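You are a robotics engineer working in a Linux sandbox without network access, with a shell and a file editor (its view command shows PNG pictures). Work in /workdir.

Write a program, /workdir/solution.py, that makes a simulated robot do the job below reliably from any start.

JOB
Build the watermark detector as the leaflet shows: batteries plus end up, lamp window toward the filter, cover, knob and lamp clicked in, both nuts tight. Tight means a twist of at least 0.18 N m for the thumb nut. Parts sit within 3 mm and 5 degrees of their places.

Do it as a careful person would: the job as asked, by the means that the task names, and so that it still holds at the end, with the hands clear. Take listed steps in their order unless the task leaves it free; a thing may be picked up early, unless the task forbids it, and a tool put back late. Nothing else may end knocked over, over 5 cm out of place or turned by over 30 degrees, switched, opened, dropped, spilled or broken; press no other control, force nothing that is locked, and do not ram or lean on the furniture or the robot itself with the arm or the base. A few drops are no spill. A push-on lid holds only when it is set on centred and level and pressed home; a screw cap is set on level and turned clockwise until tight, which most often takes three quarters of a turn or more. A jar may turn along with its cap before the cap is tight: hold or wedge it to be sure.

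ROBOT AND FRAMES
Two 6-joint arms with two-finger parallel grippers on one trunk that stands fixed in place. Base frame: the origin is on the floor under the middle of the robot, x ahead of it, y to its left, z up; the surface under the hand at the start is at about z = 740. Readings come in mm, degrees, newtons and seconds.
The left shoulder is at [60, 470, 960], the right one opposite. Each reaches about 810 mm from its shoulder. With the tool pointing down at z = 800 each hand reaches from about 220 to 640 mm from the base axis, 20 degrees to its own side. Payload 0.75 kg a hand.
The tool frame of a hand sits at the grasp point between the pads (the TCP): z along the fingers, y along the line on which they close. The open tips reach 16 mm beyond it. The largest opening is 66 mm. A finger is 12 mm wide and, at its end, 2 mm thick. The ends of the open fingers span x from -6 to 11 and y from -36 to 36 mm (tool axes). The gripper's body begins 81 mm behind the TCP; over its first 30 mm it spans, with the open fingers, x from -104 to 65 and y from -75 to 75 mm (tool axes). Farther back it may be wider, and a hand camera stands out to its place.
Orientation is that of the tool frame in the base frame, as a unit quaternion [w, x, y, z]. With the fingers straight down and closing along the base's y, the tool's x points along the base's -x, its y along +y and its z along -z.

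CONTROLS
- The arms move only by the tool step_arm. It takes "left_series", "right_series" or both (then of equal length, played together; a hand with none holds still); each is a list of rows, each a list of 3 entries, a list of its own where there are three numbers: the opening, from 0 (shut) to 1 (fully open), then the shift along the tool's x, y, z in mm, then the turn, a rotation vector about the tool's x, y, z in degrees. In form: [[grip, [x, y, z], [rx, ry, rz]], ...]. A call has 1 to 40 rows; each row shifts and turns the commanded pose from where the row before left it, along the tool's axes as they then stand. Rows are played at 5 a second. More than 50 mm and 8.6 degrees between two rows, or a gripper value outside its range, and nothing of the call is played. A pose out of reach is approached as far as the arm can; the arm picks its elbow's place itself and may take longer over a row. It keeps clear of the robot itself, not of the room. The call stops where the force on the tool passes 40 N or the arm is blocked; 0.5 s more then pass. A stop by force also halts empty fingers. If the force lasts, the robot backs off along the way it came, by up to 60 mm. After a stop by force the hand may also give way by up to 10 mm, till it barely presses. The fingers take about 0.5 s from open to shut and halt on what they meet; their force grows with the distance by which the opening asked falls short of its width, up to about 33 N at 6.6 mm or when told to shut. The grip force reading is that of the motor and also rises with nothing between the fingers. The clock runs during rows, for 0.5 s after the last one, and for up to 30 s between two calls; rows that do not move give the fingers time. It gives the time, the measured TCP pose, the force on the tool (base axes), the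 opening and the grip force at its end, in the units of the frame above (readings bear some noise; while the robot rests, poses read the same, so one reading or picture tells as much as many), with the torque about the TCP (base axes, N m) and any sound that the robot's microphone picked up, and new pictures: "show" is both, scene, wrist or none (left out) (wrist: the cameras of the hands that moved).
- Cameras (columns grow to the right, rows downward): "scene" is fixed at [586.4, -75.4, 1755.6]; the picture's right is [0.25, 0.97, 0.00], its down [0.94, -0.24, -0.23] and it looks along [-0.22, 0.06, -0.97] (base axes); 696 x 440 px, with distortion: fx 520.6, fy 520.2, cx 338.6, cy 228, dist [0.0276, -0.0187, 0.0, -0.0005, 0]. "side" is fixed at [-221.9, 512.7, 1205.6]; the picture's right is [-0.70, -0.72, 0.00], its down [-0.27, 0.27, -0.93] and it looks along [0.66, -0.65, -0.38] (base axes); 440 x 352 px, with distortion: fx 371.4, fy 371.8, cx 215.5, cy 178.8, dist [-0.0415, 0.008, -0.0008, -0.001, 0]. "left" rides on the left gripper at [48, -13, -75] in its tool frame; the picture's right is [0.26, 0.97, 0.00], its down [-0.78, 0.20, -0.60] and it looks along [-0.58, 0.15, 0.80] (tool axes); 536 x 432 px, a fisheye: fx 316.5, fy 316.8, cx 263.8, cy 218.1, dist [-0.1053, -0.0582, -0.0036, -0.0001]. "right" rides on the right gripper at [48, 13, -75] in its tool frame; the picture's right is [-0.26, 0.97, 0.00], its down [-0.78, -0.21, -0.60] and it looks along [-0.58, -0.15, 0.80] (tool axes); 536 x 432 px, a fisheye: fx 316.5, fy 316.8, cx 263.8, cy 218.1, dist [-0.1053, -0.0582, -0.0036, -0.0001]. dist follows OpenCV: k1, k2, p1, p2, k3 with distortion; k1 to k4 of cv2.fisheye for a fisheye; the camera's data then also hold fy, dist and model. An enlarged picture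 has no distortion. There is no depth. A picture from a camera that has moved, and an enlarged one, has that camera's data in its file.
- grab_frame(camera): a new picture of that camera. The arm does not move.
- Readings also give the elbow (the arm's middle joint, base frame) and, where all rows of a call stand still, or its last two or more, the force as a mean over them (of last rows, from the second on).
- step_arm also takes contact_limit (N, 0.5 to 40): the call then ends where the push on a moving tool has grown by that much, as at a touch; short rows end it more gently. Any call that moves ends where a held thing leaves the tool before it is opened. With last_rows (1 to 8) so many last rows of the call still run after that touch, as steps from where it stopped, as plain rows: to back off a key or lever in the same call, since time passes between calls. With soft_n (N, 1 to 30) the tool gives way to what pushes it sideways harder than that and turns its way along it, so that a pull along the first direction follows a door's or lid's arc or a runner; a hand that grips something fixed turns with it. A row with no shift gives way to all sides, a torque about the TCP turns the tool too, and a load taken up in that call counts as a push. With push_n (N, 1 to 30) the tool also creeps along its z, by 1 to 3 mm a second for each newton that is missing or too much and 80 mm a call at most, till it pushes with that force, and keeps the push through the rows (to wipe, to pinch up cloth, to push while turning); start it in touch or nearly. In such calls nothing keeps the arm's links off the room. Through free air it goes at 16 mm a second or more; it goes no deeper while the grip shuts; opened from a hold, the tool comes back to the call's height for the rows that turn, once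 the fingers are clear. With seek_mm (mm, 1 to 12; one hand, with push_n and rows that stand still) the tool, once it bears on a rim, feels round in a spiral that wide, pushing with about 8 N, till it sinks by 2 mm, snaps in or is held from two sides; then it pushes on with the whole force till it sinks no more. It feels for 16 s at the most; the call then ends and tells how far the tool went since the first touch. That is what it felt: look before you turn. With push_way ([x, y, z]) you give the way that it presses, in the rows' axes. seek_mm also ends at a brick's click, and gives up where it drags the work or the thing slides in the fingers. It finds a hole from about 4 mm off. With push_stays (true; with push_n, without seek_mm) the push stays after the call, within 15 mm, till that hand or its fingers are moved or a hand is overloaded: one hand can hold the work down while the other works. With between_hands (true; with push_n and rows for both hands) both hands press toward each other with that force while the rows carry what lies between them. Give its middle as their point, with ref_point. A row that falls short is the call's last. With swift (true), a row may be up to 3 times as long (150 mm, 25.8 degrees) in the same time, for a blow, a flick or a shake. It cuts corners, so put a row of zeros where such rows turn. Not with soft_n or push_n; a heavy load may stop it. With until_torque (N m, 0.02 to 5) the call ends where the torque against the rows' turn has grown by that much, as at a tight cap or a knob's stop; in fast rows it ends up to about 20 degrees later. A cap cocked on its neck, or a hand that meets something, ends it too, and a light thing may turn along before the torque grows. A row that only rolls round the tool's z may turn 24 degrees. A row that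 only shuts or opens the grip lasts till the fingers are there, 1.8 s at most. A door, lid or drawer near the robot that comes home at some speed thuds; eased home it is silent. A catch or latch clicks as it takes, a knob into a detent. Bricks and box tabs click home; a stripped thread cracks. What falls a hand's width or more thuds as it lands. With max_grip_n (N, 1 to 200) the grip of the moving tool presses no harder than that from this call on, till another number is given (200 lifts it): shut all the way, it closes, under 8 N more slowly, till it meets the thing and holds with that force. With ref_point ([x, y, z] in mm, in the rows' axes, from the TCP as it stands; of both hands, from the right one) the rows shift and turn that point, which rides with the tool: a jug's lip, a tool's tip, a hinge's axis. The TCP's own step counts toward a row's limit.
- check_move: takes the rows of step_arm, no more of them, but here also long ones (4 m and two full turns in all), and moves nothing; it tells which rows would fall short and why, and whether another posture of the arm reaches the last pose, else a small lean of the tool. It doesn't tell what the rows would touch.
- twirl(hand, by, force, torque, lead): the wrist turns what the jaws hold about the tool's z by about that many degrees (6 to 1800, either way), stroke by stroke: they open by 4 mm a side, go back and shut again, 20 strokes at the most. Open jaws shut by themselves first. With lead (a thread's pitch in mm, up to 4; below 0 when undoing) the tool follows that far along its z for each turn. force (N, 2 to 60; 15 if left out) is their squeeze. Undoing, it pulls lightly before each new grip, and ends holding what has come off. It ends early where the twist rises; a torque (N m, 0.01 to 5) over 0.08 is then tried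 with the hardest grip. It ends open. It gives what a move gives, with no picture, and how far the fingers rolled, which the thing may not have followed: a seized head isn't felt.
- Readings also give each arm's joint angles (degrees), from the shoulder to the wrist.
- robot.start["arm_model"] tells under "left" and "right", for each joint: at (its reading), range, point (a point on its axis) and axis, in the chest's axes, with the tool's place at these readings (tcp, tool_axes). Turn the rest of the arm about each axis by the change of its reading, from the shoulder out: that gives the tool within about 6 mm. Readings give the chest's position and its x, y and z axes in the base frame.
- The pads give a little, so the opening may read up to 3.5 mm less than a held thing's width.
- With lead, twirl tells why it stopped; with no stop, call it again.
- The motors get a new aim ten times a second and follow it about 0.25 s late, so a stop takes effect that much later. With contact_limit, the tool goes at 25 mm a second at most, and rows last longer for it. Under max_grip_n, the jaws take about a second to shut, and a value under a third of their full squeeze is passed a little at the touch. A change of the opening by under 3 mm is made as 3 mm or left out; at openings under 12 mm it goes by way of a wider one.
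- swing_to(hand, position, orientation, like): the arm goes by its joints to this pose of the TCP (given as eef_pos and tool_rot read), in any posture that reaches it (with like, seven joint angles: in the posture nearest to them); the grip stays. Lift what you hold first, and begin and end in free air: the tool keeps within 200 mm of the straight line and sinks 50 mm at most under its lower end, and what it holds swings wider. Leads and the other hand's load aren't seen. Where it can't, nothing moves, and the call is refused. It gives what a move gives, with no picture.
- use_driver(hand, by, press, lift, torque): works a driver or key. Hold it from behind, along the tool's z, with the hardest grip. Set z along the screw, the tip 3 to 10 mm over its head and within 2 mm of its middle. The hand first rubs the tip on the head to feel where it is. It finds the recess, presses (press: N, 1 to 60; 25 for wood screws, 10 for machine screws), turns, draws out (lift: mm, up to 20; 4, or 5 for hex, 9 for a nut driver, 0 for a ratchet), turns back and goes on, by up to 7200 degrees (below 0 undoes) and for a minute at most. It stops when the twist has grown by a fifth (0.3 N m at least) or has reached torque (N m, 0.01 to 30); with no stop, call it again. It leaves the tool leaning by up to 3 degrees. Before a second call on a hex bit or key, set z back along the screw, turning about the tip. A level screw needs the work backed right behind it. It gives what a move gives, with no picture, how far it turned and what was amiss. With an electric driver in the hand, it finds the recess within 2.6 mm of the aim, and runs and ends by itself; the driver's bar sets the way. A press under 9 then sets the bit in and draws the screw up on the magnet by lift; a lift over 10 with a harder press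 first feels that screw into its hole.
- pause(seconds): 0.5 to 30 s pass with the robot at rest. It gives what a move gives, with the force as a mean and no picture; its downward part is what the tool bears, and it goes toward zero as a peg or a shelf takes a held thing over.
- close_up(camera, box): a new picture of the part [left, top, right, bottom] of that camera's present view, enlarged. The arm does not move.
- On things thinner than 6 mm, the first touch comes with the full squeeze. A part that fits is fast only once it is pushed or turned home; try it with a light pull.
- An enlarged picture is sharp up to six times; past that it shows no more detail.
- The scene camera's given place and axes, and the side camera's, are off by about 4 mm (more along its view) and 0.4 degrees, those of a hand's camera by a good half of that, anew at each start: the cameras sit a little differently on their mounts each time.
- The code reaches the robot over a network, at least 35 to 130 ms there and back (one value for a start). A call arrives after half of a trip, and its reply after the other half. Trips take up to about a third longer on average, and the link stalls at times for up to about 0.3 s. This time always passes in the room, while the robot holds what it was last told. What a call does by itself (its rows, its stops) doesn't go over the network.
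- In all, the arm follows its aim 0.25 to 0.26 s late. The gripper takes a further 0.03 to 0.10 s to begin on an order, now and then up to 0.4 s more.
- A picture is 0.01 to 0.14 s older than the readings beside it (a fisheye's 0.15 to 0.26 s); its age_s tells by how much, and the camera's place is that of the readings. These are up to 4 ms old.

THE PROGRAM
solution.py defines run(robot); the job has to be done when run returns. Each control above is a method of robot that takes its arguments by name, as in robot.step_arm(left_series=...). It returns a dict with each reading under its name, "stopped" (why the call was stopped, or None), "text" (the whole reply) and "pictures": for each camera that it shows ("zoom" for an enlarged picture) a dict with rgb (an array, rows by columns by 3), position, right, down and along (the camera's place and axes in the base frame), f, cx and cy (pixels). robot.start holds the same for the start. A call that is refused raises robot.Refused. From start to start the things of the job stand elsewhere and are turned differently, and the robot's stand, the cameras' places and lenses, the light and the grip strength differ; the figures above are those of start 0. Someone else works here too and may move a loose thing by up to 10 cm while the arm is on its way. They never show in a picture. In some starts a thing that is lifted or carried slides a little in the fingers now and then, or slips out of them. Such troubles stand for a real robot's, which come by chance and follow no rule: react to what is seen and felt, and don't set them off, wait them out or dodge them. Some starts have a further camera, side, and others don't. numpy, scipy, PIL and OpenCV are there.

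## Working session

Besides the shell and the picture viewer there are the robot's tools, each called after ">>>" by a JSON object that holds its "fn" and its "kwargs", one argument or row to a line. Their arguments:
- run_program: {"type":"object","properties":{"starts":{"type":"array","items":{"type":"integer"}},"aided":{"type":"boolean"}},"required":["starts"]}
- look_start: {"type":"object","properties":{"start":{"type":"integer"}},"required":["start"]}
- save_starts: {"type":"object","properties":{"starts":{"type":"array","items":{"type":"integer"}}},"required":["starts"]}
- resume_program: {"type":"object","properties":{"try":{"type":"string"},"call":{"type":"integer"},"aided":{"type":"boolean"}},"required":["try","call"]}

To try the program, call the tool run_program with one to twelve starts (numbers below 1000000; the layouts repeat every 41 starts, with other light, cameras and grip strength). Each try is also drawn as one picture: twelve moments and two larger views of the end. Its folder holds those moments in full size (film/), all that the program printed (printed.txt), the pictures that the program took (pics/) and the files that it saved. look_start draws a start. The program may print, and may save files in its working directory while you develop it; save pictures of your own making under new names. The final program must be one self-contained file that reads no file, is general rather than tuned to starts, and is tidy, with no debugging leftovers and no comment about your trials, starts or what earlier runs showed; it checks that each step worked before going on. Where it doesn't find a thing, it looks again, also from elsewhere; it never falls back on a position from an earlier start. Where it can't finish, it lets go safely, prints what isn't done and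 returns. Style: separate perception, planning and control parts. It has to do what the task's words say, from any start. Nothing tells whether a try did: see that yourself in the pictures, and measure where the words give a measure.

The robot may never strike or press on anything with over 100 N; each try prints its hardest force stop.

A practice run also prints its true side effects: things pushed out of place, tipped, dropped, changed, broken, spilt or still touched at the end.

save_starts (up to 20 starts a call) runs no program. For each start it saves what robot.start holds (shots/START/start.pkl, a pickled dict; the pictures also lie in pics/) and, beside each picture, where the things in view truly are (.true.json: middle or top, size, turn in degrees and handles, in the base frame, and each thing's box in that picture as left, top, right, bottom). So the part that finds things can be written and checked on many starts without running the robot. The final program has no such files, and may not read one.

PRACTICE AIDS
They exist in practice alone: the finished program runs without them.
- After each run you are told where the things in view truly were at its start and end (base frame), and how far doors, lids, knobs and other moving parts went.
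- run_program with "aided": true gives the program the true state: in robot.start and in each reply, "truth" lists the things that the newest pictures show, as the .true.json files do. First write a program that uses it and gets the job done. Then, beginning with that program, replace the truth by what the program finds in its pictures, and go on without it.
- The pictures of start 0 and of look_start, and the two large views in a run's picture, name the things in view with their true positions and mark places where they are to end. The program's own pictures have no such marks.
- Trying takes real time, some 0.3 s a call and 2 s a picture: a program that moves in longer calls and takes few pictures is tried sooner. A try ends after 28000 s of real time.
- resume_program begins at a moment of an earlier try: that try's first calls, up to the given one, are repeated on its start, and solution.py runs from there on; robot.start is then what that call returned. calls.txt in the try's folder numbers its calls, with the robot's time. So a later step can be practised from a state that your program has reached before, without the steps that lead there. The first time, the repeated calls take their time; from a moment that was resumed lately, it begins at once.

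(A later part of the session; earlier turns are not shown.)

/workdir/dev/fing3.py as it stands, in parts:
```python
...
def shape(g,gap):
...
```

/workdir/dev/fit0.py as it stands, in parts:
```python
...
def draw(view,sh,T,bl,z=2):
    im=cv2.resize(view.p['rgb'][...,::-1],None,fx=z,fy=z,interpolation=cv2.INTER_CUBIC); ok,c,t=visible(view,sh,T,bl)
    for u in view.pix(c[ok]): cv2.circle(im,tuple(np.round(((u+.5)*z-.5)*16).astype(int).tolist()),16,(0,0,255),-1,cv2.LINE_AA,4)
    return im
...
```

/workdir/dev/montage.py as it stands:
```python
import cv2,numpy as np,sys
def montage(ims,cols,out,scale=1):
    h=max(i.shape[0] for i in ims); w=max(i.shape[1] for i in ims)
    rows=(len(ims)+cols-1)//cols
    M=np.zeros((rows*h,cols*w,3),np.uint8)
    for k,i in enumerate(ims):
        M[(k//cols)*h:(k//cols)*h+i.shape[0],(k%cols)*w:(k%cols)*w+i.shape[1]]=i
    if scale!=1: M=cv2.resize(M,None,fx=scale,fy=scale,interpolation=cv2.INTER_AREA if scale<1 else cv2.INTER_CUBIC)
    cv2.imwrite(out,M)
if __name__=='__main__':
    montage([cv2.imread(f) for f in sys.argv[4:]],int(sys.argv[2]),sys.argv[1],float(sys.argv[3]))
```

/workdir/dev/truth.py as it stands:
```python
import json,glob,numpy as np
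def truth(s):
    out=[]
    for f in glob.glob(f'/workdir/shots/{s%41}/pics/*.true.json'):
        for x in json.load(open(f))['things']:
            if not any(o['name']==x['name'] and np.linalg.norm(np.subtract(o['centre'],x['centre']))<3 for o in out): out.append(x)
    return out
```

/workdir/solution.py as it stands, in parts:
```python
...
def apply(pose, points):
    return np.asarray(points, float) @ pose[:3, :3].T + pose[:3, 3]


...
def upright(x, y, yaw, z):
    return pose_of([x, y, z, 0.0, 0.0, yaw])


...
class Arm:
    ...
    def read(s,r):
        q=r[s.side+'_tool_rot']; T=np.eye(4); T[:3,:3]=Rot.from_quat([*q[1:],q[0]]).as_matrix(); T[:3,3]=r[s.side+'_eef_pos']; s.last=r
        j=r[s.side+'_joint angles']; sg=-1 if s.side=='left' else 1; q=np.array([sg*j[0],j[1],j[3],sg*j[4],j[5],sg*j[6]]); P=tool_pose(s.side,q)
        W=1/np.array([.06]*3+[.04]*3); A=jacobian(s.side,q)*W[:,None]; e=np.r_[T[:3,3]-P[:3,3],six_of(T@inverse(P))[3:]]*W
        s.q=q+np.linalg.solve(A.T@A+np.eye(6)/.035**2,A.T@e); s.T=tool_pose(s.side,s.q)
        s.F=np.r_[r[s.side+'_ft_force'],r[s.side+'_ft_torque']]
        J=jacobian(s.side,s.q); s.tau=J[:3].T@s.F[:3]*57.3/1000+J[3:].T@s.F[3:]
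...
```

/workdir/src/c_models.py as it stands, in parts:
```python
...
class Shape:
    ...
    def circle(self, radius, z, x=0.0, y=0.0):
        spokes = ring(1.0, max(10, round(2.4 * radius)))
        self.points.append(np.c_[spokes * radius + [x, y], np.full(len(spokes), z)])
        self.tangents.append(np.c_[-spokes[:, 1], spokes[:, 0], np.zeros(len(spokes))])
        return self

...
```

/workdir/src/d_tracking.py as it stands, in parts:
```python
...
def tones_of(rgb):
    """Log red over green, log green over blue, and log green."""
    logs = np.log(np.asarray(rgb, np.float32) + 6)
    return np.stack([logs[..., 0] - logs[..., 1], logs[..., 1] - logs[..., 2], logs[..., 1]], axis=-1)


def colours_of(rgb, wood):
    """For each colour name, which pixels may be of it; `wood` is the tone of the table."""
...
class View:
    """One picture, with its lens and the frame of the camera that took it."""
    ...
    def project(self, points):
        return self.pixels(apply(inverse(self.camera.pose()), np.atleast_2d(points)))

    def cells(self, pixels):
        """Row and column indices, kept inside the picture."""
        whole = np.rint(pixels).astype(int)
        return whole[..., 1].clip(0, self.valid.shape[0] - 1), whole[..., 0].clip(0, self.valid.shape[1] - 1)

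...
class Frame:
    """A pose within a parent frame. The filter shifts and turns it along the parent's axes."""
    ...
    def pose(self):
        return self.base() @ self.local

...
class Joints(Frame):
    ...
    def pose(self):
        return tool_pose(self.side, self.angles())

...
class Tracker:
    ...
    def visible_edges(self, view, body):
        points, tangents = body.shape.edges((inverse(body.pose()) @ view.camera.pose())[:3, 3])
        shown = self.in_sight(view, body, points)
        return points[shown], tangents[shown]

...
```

View /workdir/view/m.png

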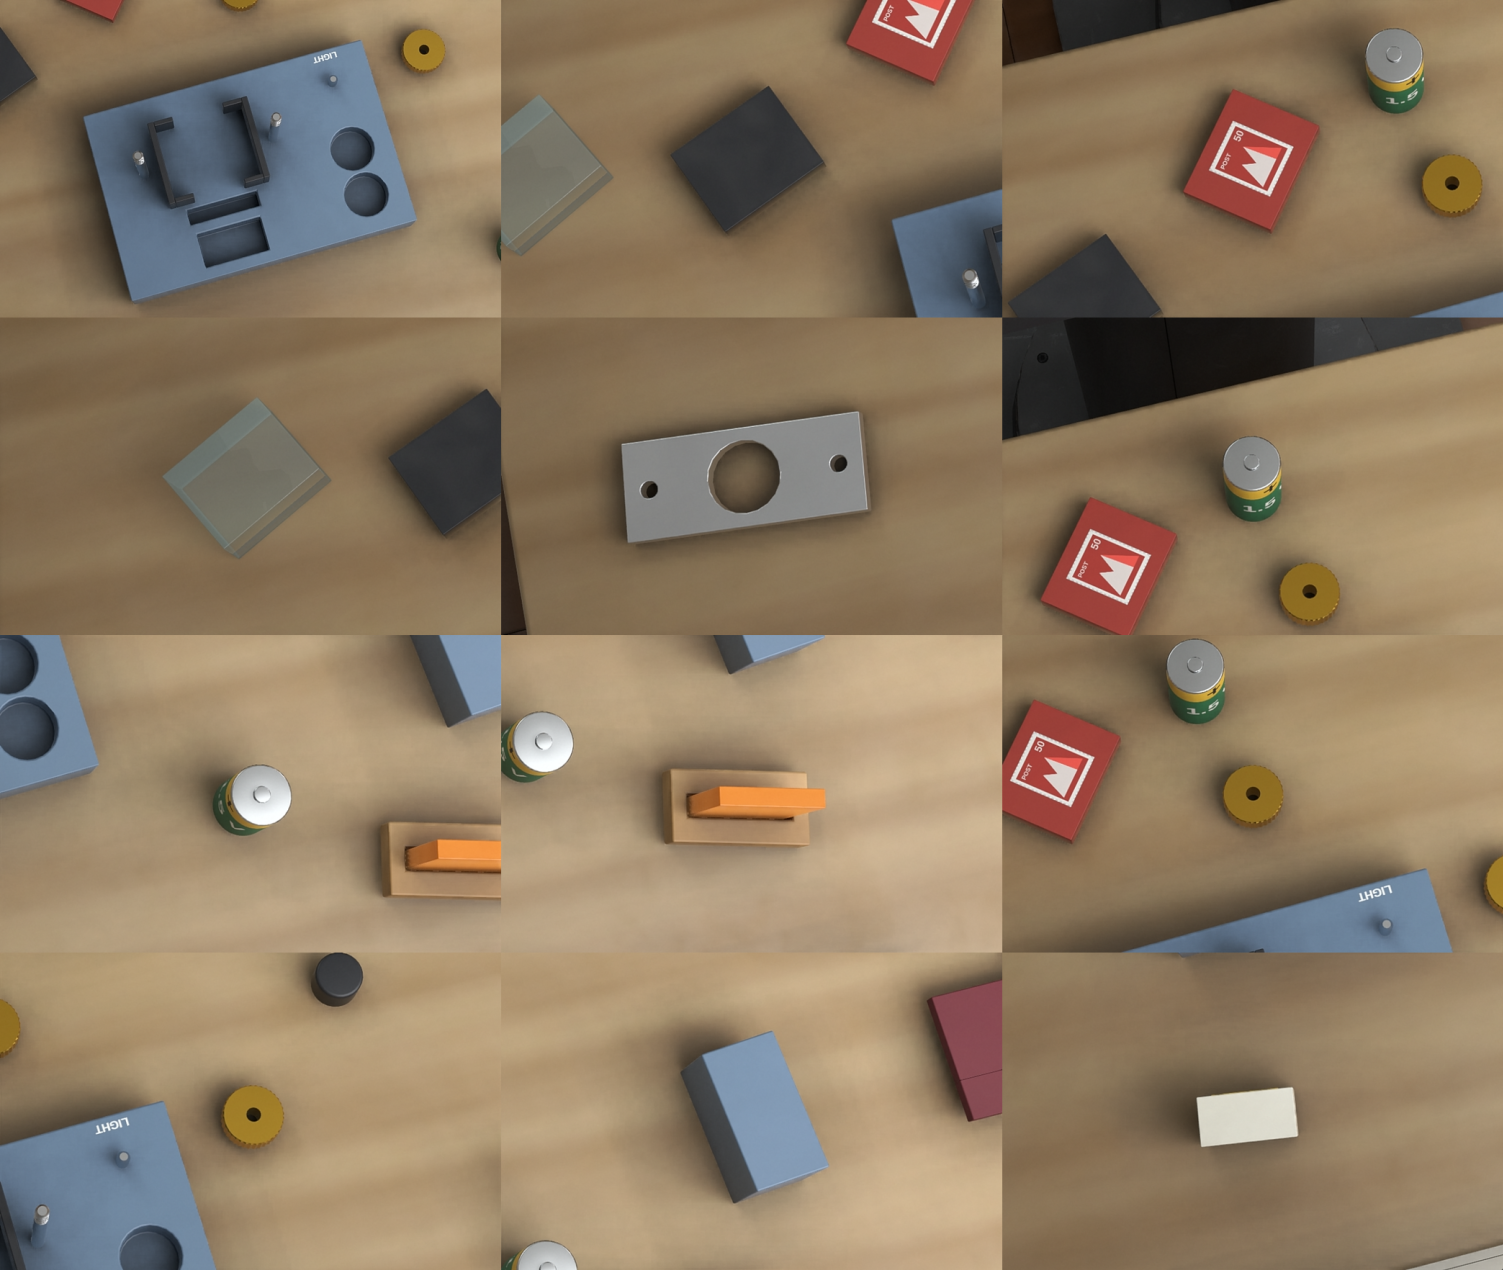

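View /workdir/view/m2.png

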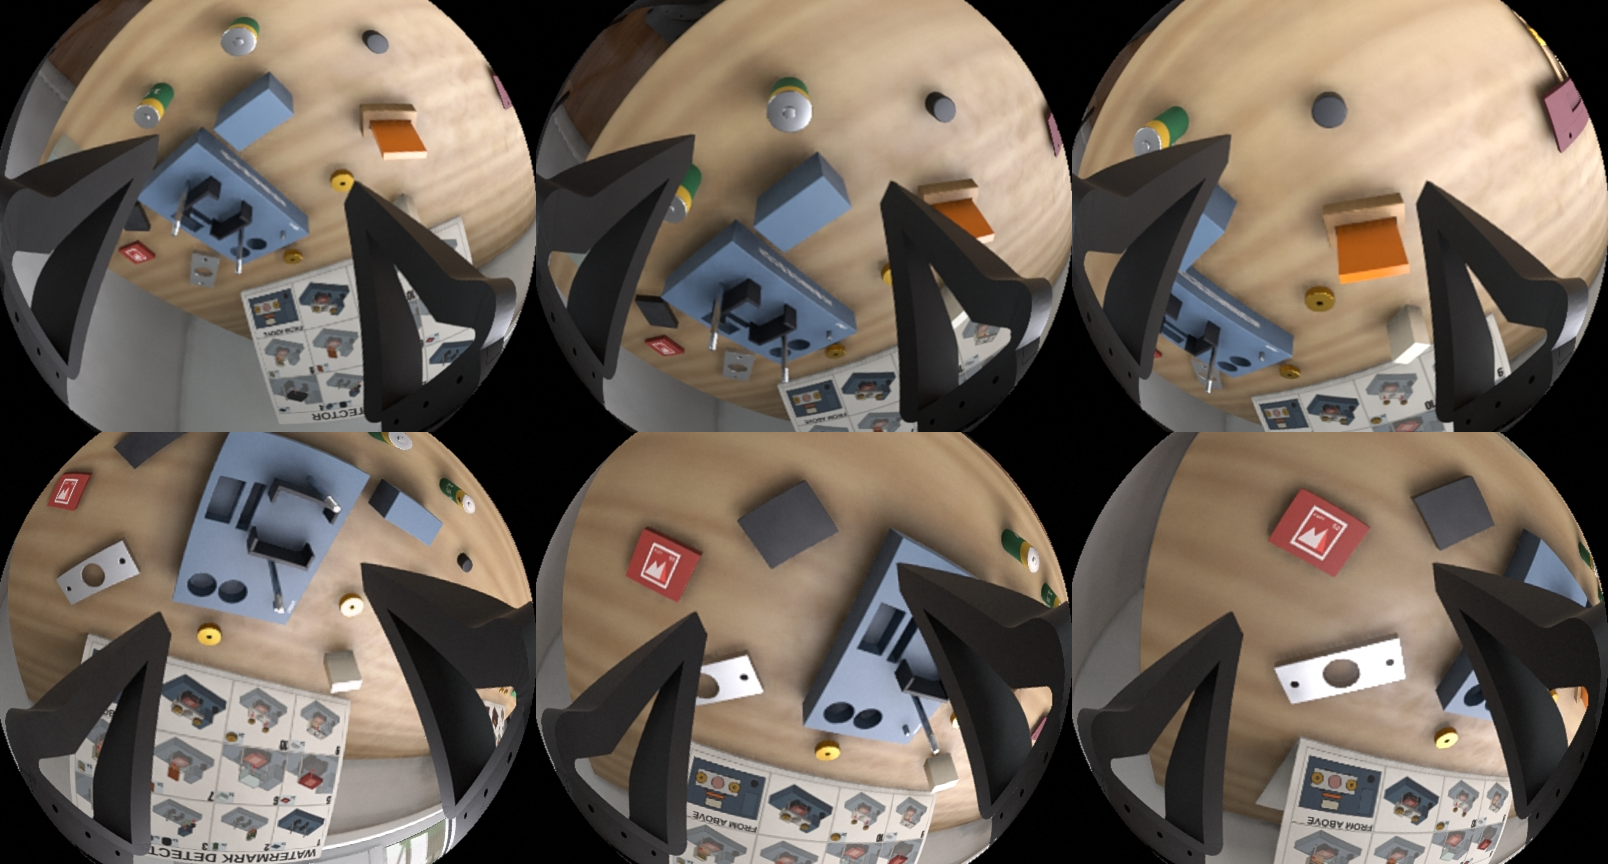

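```bash
cd /workdir && cat > dev/build.py <<'E'
"""build.py [extra dev files...] : concatenates src/*.py (+extras) into solution.py"""
import glob,sys
def source(extra=()):
    return '\n\n'.join(open(f).read().rstrip('\n')+'\n' for f in sorted(glob.glob('/workdir/src/*.py'))+list(extra))
if __name__=='__main__':
    s=source(sys.argv[1:]); compile(s,'solution.py','exec'); open('/workdir/solution.py','w').write(s); print(len(s.splitlines()),'lines')
E
cat > dev/lib.py <<'E'
import glob,sys,pickle,time,os
sys.path.insert(0,'/workdir/dev')
for _f in sorted(glob.glob('/workdir/src/*.py')): exec(compile(open(_f).read(),_f,'exec'))
from montage import montage
from truth import truth
np.set_printoptions(suppress=True,linewidth=200,precision=2)
exec(open('/workdir/dev/draw.py').read())
E
cat > dev/draw.py <<'E'
KINDS={k.name:k for k in (CASE,BATTERY,KNOB,COVER,ANVIL,CARRIER,BLOCK,FILTER,LAMP,BRIDGE,NUT,STAND)}
def true_pose(x): return upright(x['centre'][0],x['centre'][1],x['yaw'],x['foot_top_z'][0])
def overlay(tr,view,bodies,scale=2,col=(0,255,0),im=None):
    if im is None: im=cv2.resize(view.image.clip(0,255).astype(np.uint8)[...,::-1],None,fx=scale,fy=scale,interpolation=cv2.INTER_CUBIC)
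    for b in bodies:
        p,_=tr.visible_edges(view,b)
        if len(p):
            for u,v in view.project(apply(b.pose(),p)): cv2.circle(im,(int(((u+.5)*scale-.5)*16),int(((v+.5)*scale-.5)*16)),12,col,-1,cv2.LINE_AA,4)
    return im
E
cat > dev/t1.py <<'E'
from lib import *
log=pickle.load(open('/workdir/runs/011_start43/log.pkl','rb'))
for e in log[:3]+log[-1:]:
    r=e[1]; print(e[0],[k for k in r]); 
    for k,p in r['pictures'].items(): print(' ',k,{a:(b if a!='rgb' else b.shape) for a,b in p.items()})
print(log[-1][1]['text'])
E
cd dev && python3 t1.py
```

```text
start ['stopped', 'text', 'time_s', 'left_eef_pos', 'left_tool_rot', 'left_ft_force', 'left_ft_torque', 'left_finger_gap', 'left_grip_force', 'left_joint angles', 'left_elbow', 'right_eef_pos', 'right_tool_rot', 'right_ft_force', 'right_ft_torque', 'right_finger_gap', 'right_grip_force', 'right_joint angles', 'right_elbow', 'chest position', 'chest axes', 'truth', 'pictures', 'arm_model']
  scene {'position': array([ 488.7, -230.6, 1775.4]), 'right': array([0.87, 0.49, 0.  ]), 'down': array([ 0.48, -0.86, -0.18]), 'along': array([-0.09,  0.15, -0.98]), 'f': 498.8, 'cx': 338.6, 'cy': 228.0, 'fy': 498.4, 'dist': array([ 0.03, -0.02,  0.  , -0.  ,  0.  ]), 'model': 'radial', 'age_s': 0.037, 'rgb': (440, 696, 3)}
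  right {'position': array([ 266.1, -153.9, 1134.9]), 'right': array([ 0.25,  0.97, -0.01]), 'down': array([ 0.78, -0.2 ,  0.59]), 'along': array([ 0.57, -0.16, -0.81]), 'f': 316.5, 'cx': 263.8, 'cy': 218.1, 'fy': 316.8, 'dist': array([-0.11, -0.06, -0.  , -0.  ]), 'model': 'fisheye', 'age_s': 0.182, 'rgb': (432, 536, 3)}
  left {'position': array([ 298.6,   60.1, 1036.9]), 'right': array([-0.26,  0.97,  0.01]), 'down': array([0.78, 0.2 , 0.59]), 'along': array([ 0.57,  0.16, -0.8 ]), 'f': 316.5, 'cx': 263.8, 'cy': 218.1, 'fy': 316.8, 'dist': array([-0.11, -0.06, -0.  , -0.  ]), 'model': 'fisheye', 'age_s': 0.23, 'rgb': (432, 536, 3)}
  side {'position': array([ 273.7,  681.4, 1258.4]), 'right': array([-0.98, -0.2 ,  0.  ]), 'down': array([-0.09,  0.43, -0.9 ]), 'along': array([ 0.18, -0.88, -0.44]), 'f': 372.5, 'cx': 215.5, 'cy': 178.8, 'fy': 372.8, 'dist': array([-0.04,  0.01, -0.  , -0.  ,  0.  ]), 'model': 'radial', 'age_s': 0.047, 'rgb': (352, 440, 3)}
scene ['stopped', 'text', 'taken', 'truth', 'pictures']
  scene {'position': array([ 488.7, -230.6, 1775.4]), 'right': array([0.87, 0.49, 0.  ]), 'down': array([ 0.48, -0.86, -0.18]), 'along': array([-0.09,  0.15, -0.98]), 'f': 498.8, 'cx': 338.6, 'cy': 228.0, 'fy': 498.4, 'dist': array([ 0.03, -0.02,  0.  , -0.  ,  0.  ]), 'model': 'radial', 'age_s': 0.078, 'rgb': (440, 696, 3)}
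zoom ['stopped', 'text', '3.29 times; it has an f, cx and cy of its own', 'truth', 'pictures']
  zoom {'position': array([ 488.7, -230.6, 1775.4]), 'right': array([0.87, 0.49, 0.  ]), 'down': array([ 0.48, -0.86, -0.18]), 'along': array([-0.09,  0.15, -0.98]), 'f': 1642.7, 'cx': 221.0, 'cy': 77.8, 'age_s': 0.095, 'rgb': (441, 696, 3)}
right ['stopped', 'text', 'time_s', 'left_eef_pos', 'left_tool_rot', 'left_ft_force', 'left_mean force', 'left_ft_torque', 'left_finger_gap', 'left_grip_force', 'left_joint angles', 'left_elbow', 'right_eef_pos', 'right_tool_rot', 'right_ft_force', 'right_mean force', 'right_ft_torque', 'right_finger_gap', 'right_grip_force', 'right_joint angles', 'right_elbow', "right joints allow a turn about the tool's z of", 'chest position', 'chest axes', 'truth', 'pictures']
  right {'position': array([311.5, -84.8, 962.7]), 'right': array([-0.4 ,  0.91,  0.01]), 'down': array([0.74, 0.32, 0.6 ]), 'along': array([ 0.54,  0.25, -0.8 ]), 'f': 316.5, 'cx': 263.8, 'cy': 218.1, 'fy': 316.8, 'dist': array([-0.11, -0.06, -0.  , -0.  ]), 'model': 'fisheye', 'age_s': 0.186, 'rgb': (432, 536, 3)}
time_s: 28.6
left_eef_pos: [74.7, 221.6, 983.8]
left_tool_rot: [-0.001, 0.684, 0.729, -0.003]
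left_ft_force: [0.9, -2.1, -0.7]
left_mean force: [0.26, -1.81, -0.5]
left_ft_torque: [-0.05, -0.02, -0.01]
left_finger_gap: 66.0
left_grip_force: 0.0
left_joint angles: [86.3, -18.8, 0.0, 124.2, 0.3, 74.6, -0.2]
left_elbow: [57.0, 510.0, 1263.1]
right_eef_pos: [355.0, -63.8, 887.8]
right_tool_rot: [-0.001, -0.331, 0.944, 0.007]
right_ft_force: [-3.9, -4.1, 0.2]
right_mean force: [-3.15, -3.53, -0.14]
right_ft_torque: [0.11, -0.08, 0.02]
right_finger_gap: 66.0
right_grip_force: 0.0
right_joint angles: [53.7, 33.4, 0.0, 74.1, 0.8, 72.1, 14.7]
right_elbow: [187.0, -296.9, 1178.1]
right joints allow a turn about the tool's z of: [160.0, -190.0]
chest position: [-0.1, 0.1, 960.1]
chest axes: [[1.0, 0.0, 0.0], [0.0, 1.0, 0.0], [0.0, 0.0, 1.0]]
```

```bash
cd /workdir/dev && cat > t1.py <<'E'
from lib import *
D=[];L=[];S=[]
for s in range(40):
    T=truth(s); c=[x for x in T if 'case' in x['name']][0]
    P=np.array([x['centre'][:2] for x in T if x['name'] in KINDS])
    l=[x for x in T if x['name']=='detector leaflet']
    print(s,'case',c['centre'][:2],c['yaw'],'parts',P.min(0),P.max(0),'far %.0f'%np.linalg.norm(P-c['centre'][:2],axis=1).max(),[(x['centre'],x['size'],x['yaw']) for x in l][:1])
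    for x in T: S.append((x['name'],tuple(x['size'])))
from collections import Counter
print([k for k in Counter(S).items() if k[0][0] not in KINDS])
E
python3 t1.py
```

```text
0 case [446.0, -25.0] -88.0 parts [ 272. -302.] [583. 244.] far 277 []
1 case [486.0, 105.0] 47.0 parts [ 312. -238.] [658. 417.] far 349 []
2 case [511.0, -115.0] -177.0 parts [ 308. -329.] [659. 134.] far 262 []
3 case [515.0, 34.0] -150.0 parts [ 336. -247.] [641. 299.] far 319 []
4 case [449.0, -77.0] -89.0 parts [ 266. -355.] [618. 249.] far 326 []
5 case [504.0, 87.0] -59.0 parts [ 298. -281.] [707. 342.] far 381 []
6 case [456.0, -46.0] 168.0 parts [ 271. -280.] [550. 288.] far 365 []
7 case [534.0, -73.0] -139.0 parts [ 309. -341.] [633. 255.] far 336 []
8 case [402.0, -68.0] -159.0 parts [ 261. -352.] [586. 335.] far 403 []
9 case [573.0, -163.0] -74.0 parts [ 303. -432.] [667. 102.] far 327 []
10 case [500.0, -2.0] 52.0 parts [ 289. -307.] [624. 341.] far 365 []
11 case [406.0, 37.0] -87.0 parts [ 280. -290.] [549. 285.] far 340 [([711.0, -21.0, 873.0], [420.0, 193.0, 265.0], -88.0)]
12 case [572.0, -129.0] 174.0 parts [ 357. -435.] [597. 227.] far 378 []
13 case [414.0, -57.0] -81.0 parts [ 276. -380.] [660. 239.] far 363 []
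14 case [380.0, -190.0] 115.0 parts [ 311. -399.] [662. 278.] far 546 []
15 case [521.0, 14.0] -87.0 parts [ 311. -351.] [712. 282.] far 373 []
16 case [463.0, 14.0] 107.0 parts [ 311. -353.] [593. 294.] far 378 []
17 case [488.0, -106.0] -22.0 parts [ 243. -353.] [552. 255.] far 380 []
18 case [425.0, 21.0] -94.0 parts [ 282. -278.] [654. 259.] far 320 []
19 case [457.0, 69.0] -90.0 parts [ 267. -261.] [599. 385.] far 333 [([735.0, 45.0, 873.0], [420.0, 193.0, 265.0], -90.0)]
20 case [432.0, 119.0] 75.0 parts [ 218. -257.] [681. 353.] far 389 []
21 case [466.0, -66.0] 83.0 parts [ 256. -337.] [602. 252.] far 323 [([773.0, -21.0, 873.0], [420.0, 193.0, 265.0], -80.0)]
22 case [459.0, 60.0] -113.0 parts [ 312. -238.] [649. 375.] far 328 []
23 case [417.0, 40.0] 13.0 parts [ 309. -238.] [643. 386.] far 413 []
24 case [505.0, 20.0] -90.0 parts [ 312. -235.] [639. 305.] far 315 [([774.0, -95.0, 873.0], [420.0, 193.0, 265.0], -84.0)]
25 case [455.0, 70.0] -90.0 parts [ 305. -230.] [675. 393.] far 391 []
26 case [545.0, 30.0] -168.0 parts [ 345. -282.] [668. 322.] far 334 []
27 case [485.0, -40.0] 178.0 parts [ 274. -277.] [649. 301.] far 347 [([744.0, 78.0, 873.0], [420.0, 193.0, 265.0], -79.0)]
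28 case [462.0, 53.0] -84.0 parts [ 293. -284.] [600. 247.] far 343 []
29 case [497.0, -147.0] 154.0 parts [ 268. -382.] [548. 212.] far 383 []
30 case [470.0, -65.0] -5.0 parts [ 305. -364.] [714. 250.] far 384 []
31 case [439.0, 45.0] 40.0 parts [ 222. -232.] [519. 441.] far 404 []
32 case [501.0, -84.0] -91.0 parts [ 316. -348.] [642. 218.] far 333 [([775.0, -187.0, 873.0], [420.0, 193.0, 265.0], -97.0)]
33 case [504.0, -91.0] -121.0 parts [ 278. -397.] [641. 247.] far 366 [([760.0, -138.0, 873.0], [420.0, 193.0, 265.0], -96.0)]
34 case [464.0, -38.0] -84.0 parts [ 297. -247.] [685. 373.] far 467 []
35 case [457.0, -267.0] -88.0 parts [ 278. -462.] [624.  83.] far 350 []
36 case [510.0, 20.0] 6.0 parts [ 263. -306.] [657. 245.] far 335 []
37 case [491.0, -181.0] -95.0 parts [ 319. -498.] [695. 141.] far 364 []
38 case [513.0, -62.0] 164.0 parts [ 333. -339.] [625. 255.] far 317 []
39 case [443.0, -11.0] 92.0 parts [ 292. -355.] [603. 225.] far 352 [([746.0, -161.0, 873.0], [420.0, 193.0, 265.0], -94.0)]
[(('title plate', (58.0, 20.0, 9.0)), 32), (('cover rack', (46.0, 150.0, 10.0)), 24), (('album cover', (150.0, 58.0, 7.0)), 10), (('detector leaflet', (420.0, 193.0, 265.0)), 8), (('orange album leaf', (144.0, 56.0, 6.0)), 1), (('red album leaf', (144.0, 56.0, 6.0)), 1), (('leaf rack', (74.0, 240.0, 10.0)), 1)]
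```

```bash
cd /workdir/dev && cat > t1.py <<'E'
from lib import *
def cam(p):
    P=np.eye(4); P[:3,:3]=Rotation.from_matrix(np.array([p['right'],p['down'],p['along']]).T).as_matrix(); P[:3,3]=p['position']; return Frame(None,P)
G=np.stack(np.meshgrid(np.arange(180,860,2.5),np.arange(-600,600,2.5),[TABLE],indexing='ij'),-1)[:,:,0]
ims=[]
for s in (43,45,50,51,56,67,76,78):
    log=pickle.load(open(f'/workdir/runs/011_start{s}/log.pkl','rb')); p=log[1][1]['pictures']['scene']; v=View(p,cam(p))
    px=v.project(G.reshape(-1,3)).reshape(*G.shape[:2],2).astype(np.float32); im=cv2.remap(v.image,px,None,cv2.INTER_LINEAR); seen=v.valid[v.cells(px)]
    wood=np.median(tones_of(im)[seen&(abs(G[...,0]-450)<170)&(abs(G[...,1])<350)],0); print(s,wood,v.grain)
    M=colours_of(im,wood); o=np.zeros_like(im)
    for k,c in dict(pale=(255,255,255),clear=(0,255,255),grey=(160,160,160),dark=(70,70,70),wood=(120,90,40),blue=(0,0,255),brass=(200,200,0),orange=(255,128,0),red=(255,0,0),green=(0,255,0)).items(): o[M[k]&seen]=c
    ims+=[im.astype(np.uint8)[...,::-1],o.astype(np.uint8)[...,::-1]]
montage(ims,4,'../view/m.png')
E
python3 t1.py
```

```text
43 [0.13 0.21 4.84] 1.4035556
45 [0.16 0.24 4.8 ] 1.4153216
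50 [0.12 0.2  5.06] 1.0385156
51 [0.14 0.17 4.85] 1.4277442
56 [0.15 0.24 4.9 ] 1.323952
67 [0.22 0.28 4.76] 1.0836707
76 [0.12 0.15 5.05] 0.99137396
78 [0.13 0.17 5.05] 1.0122064
```

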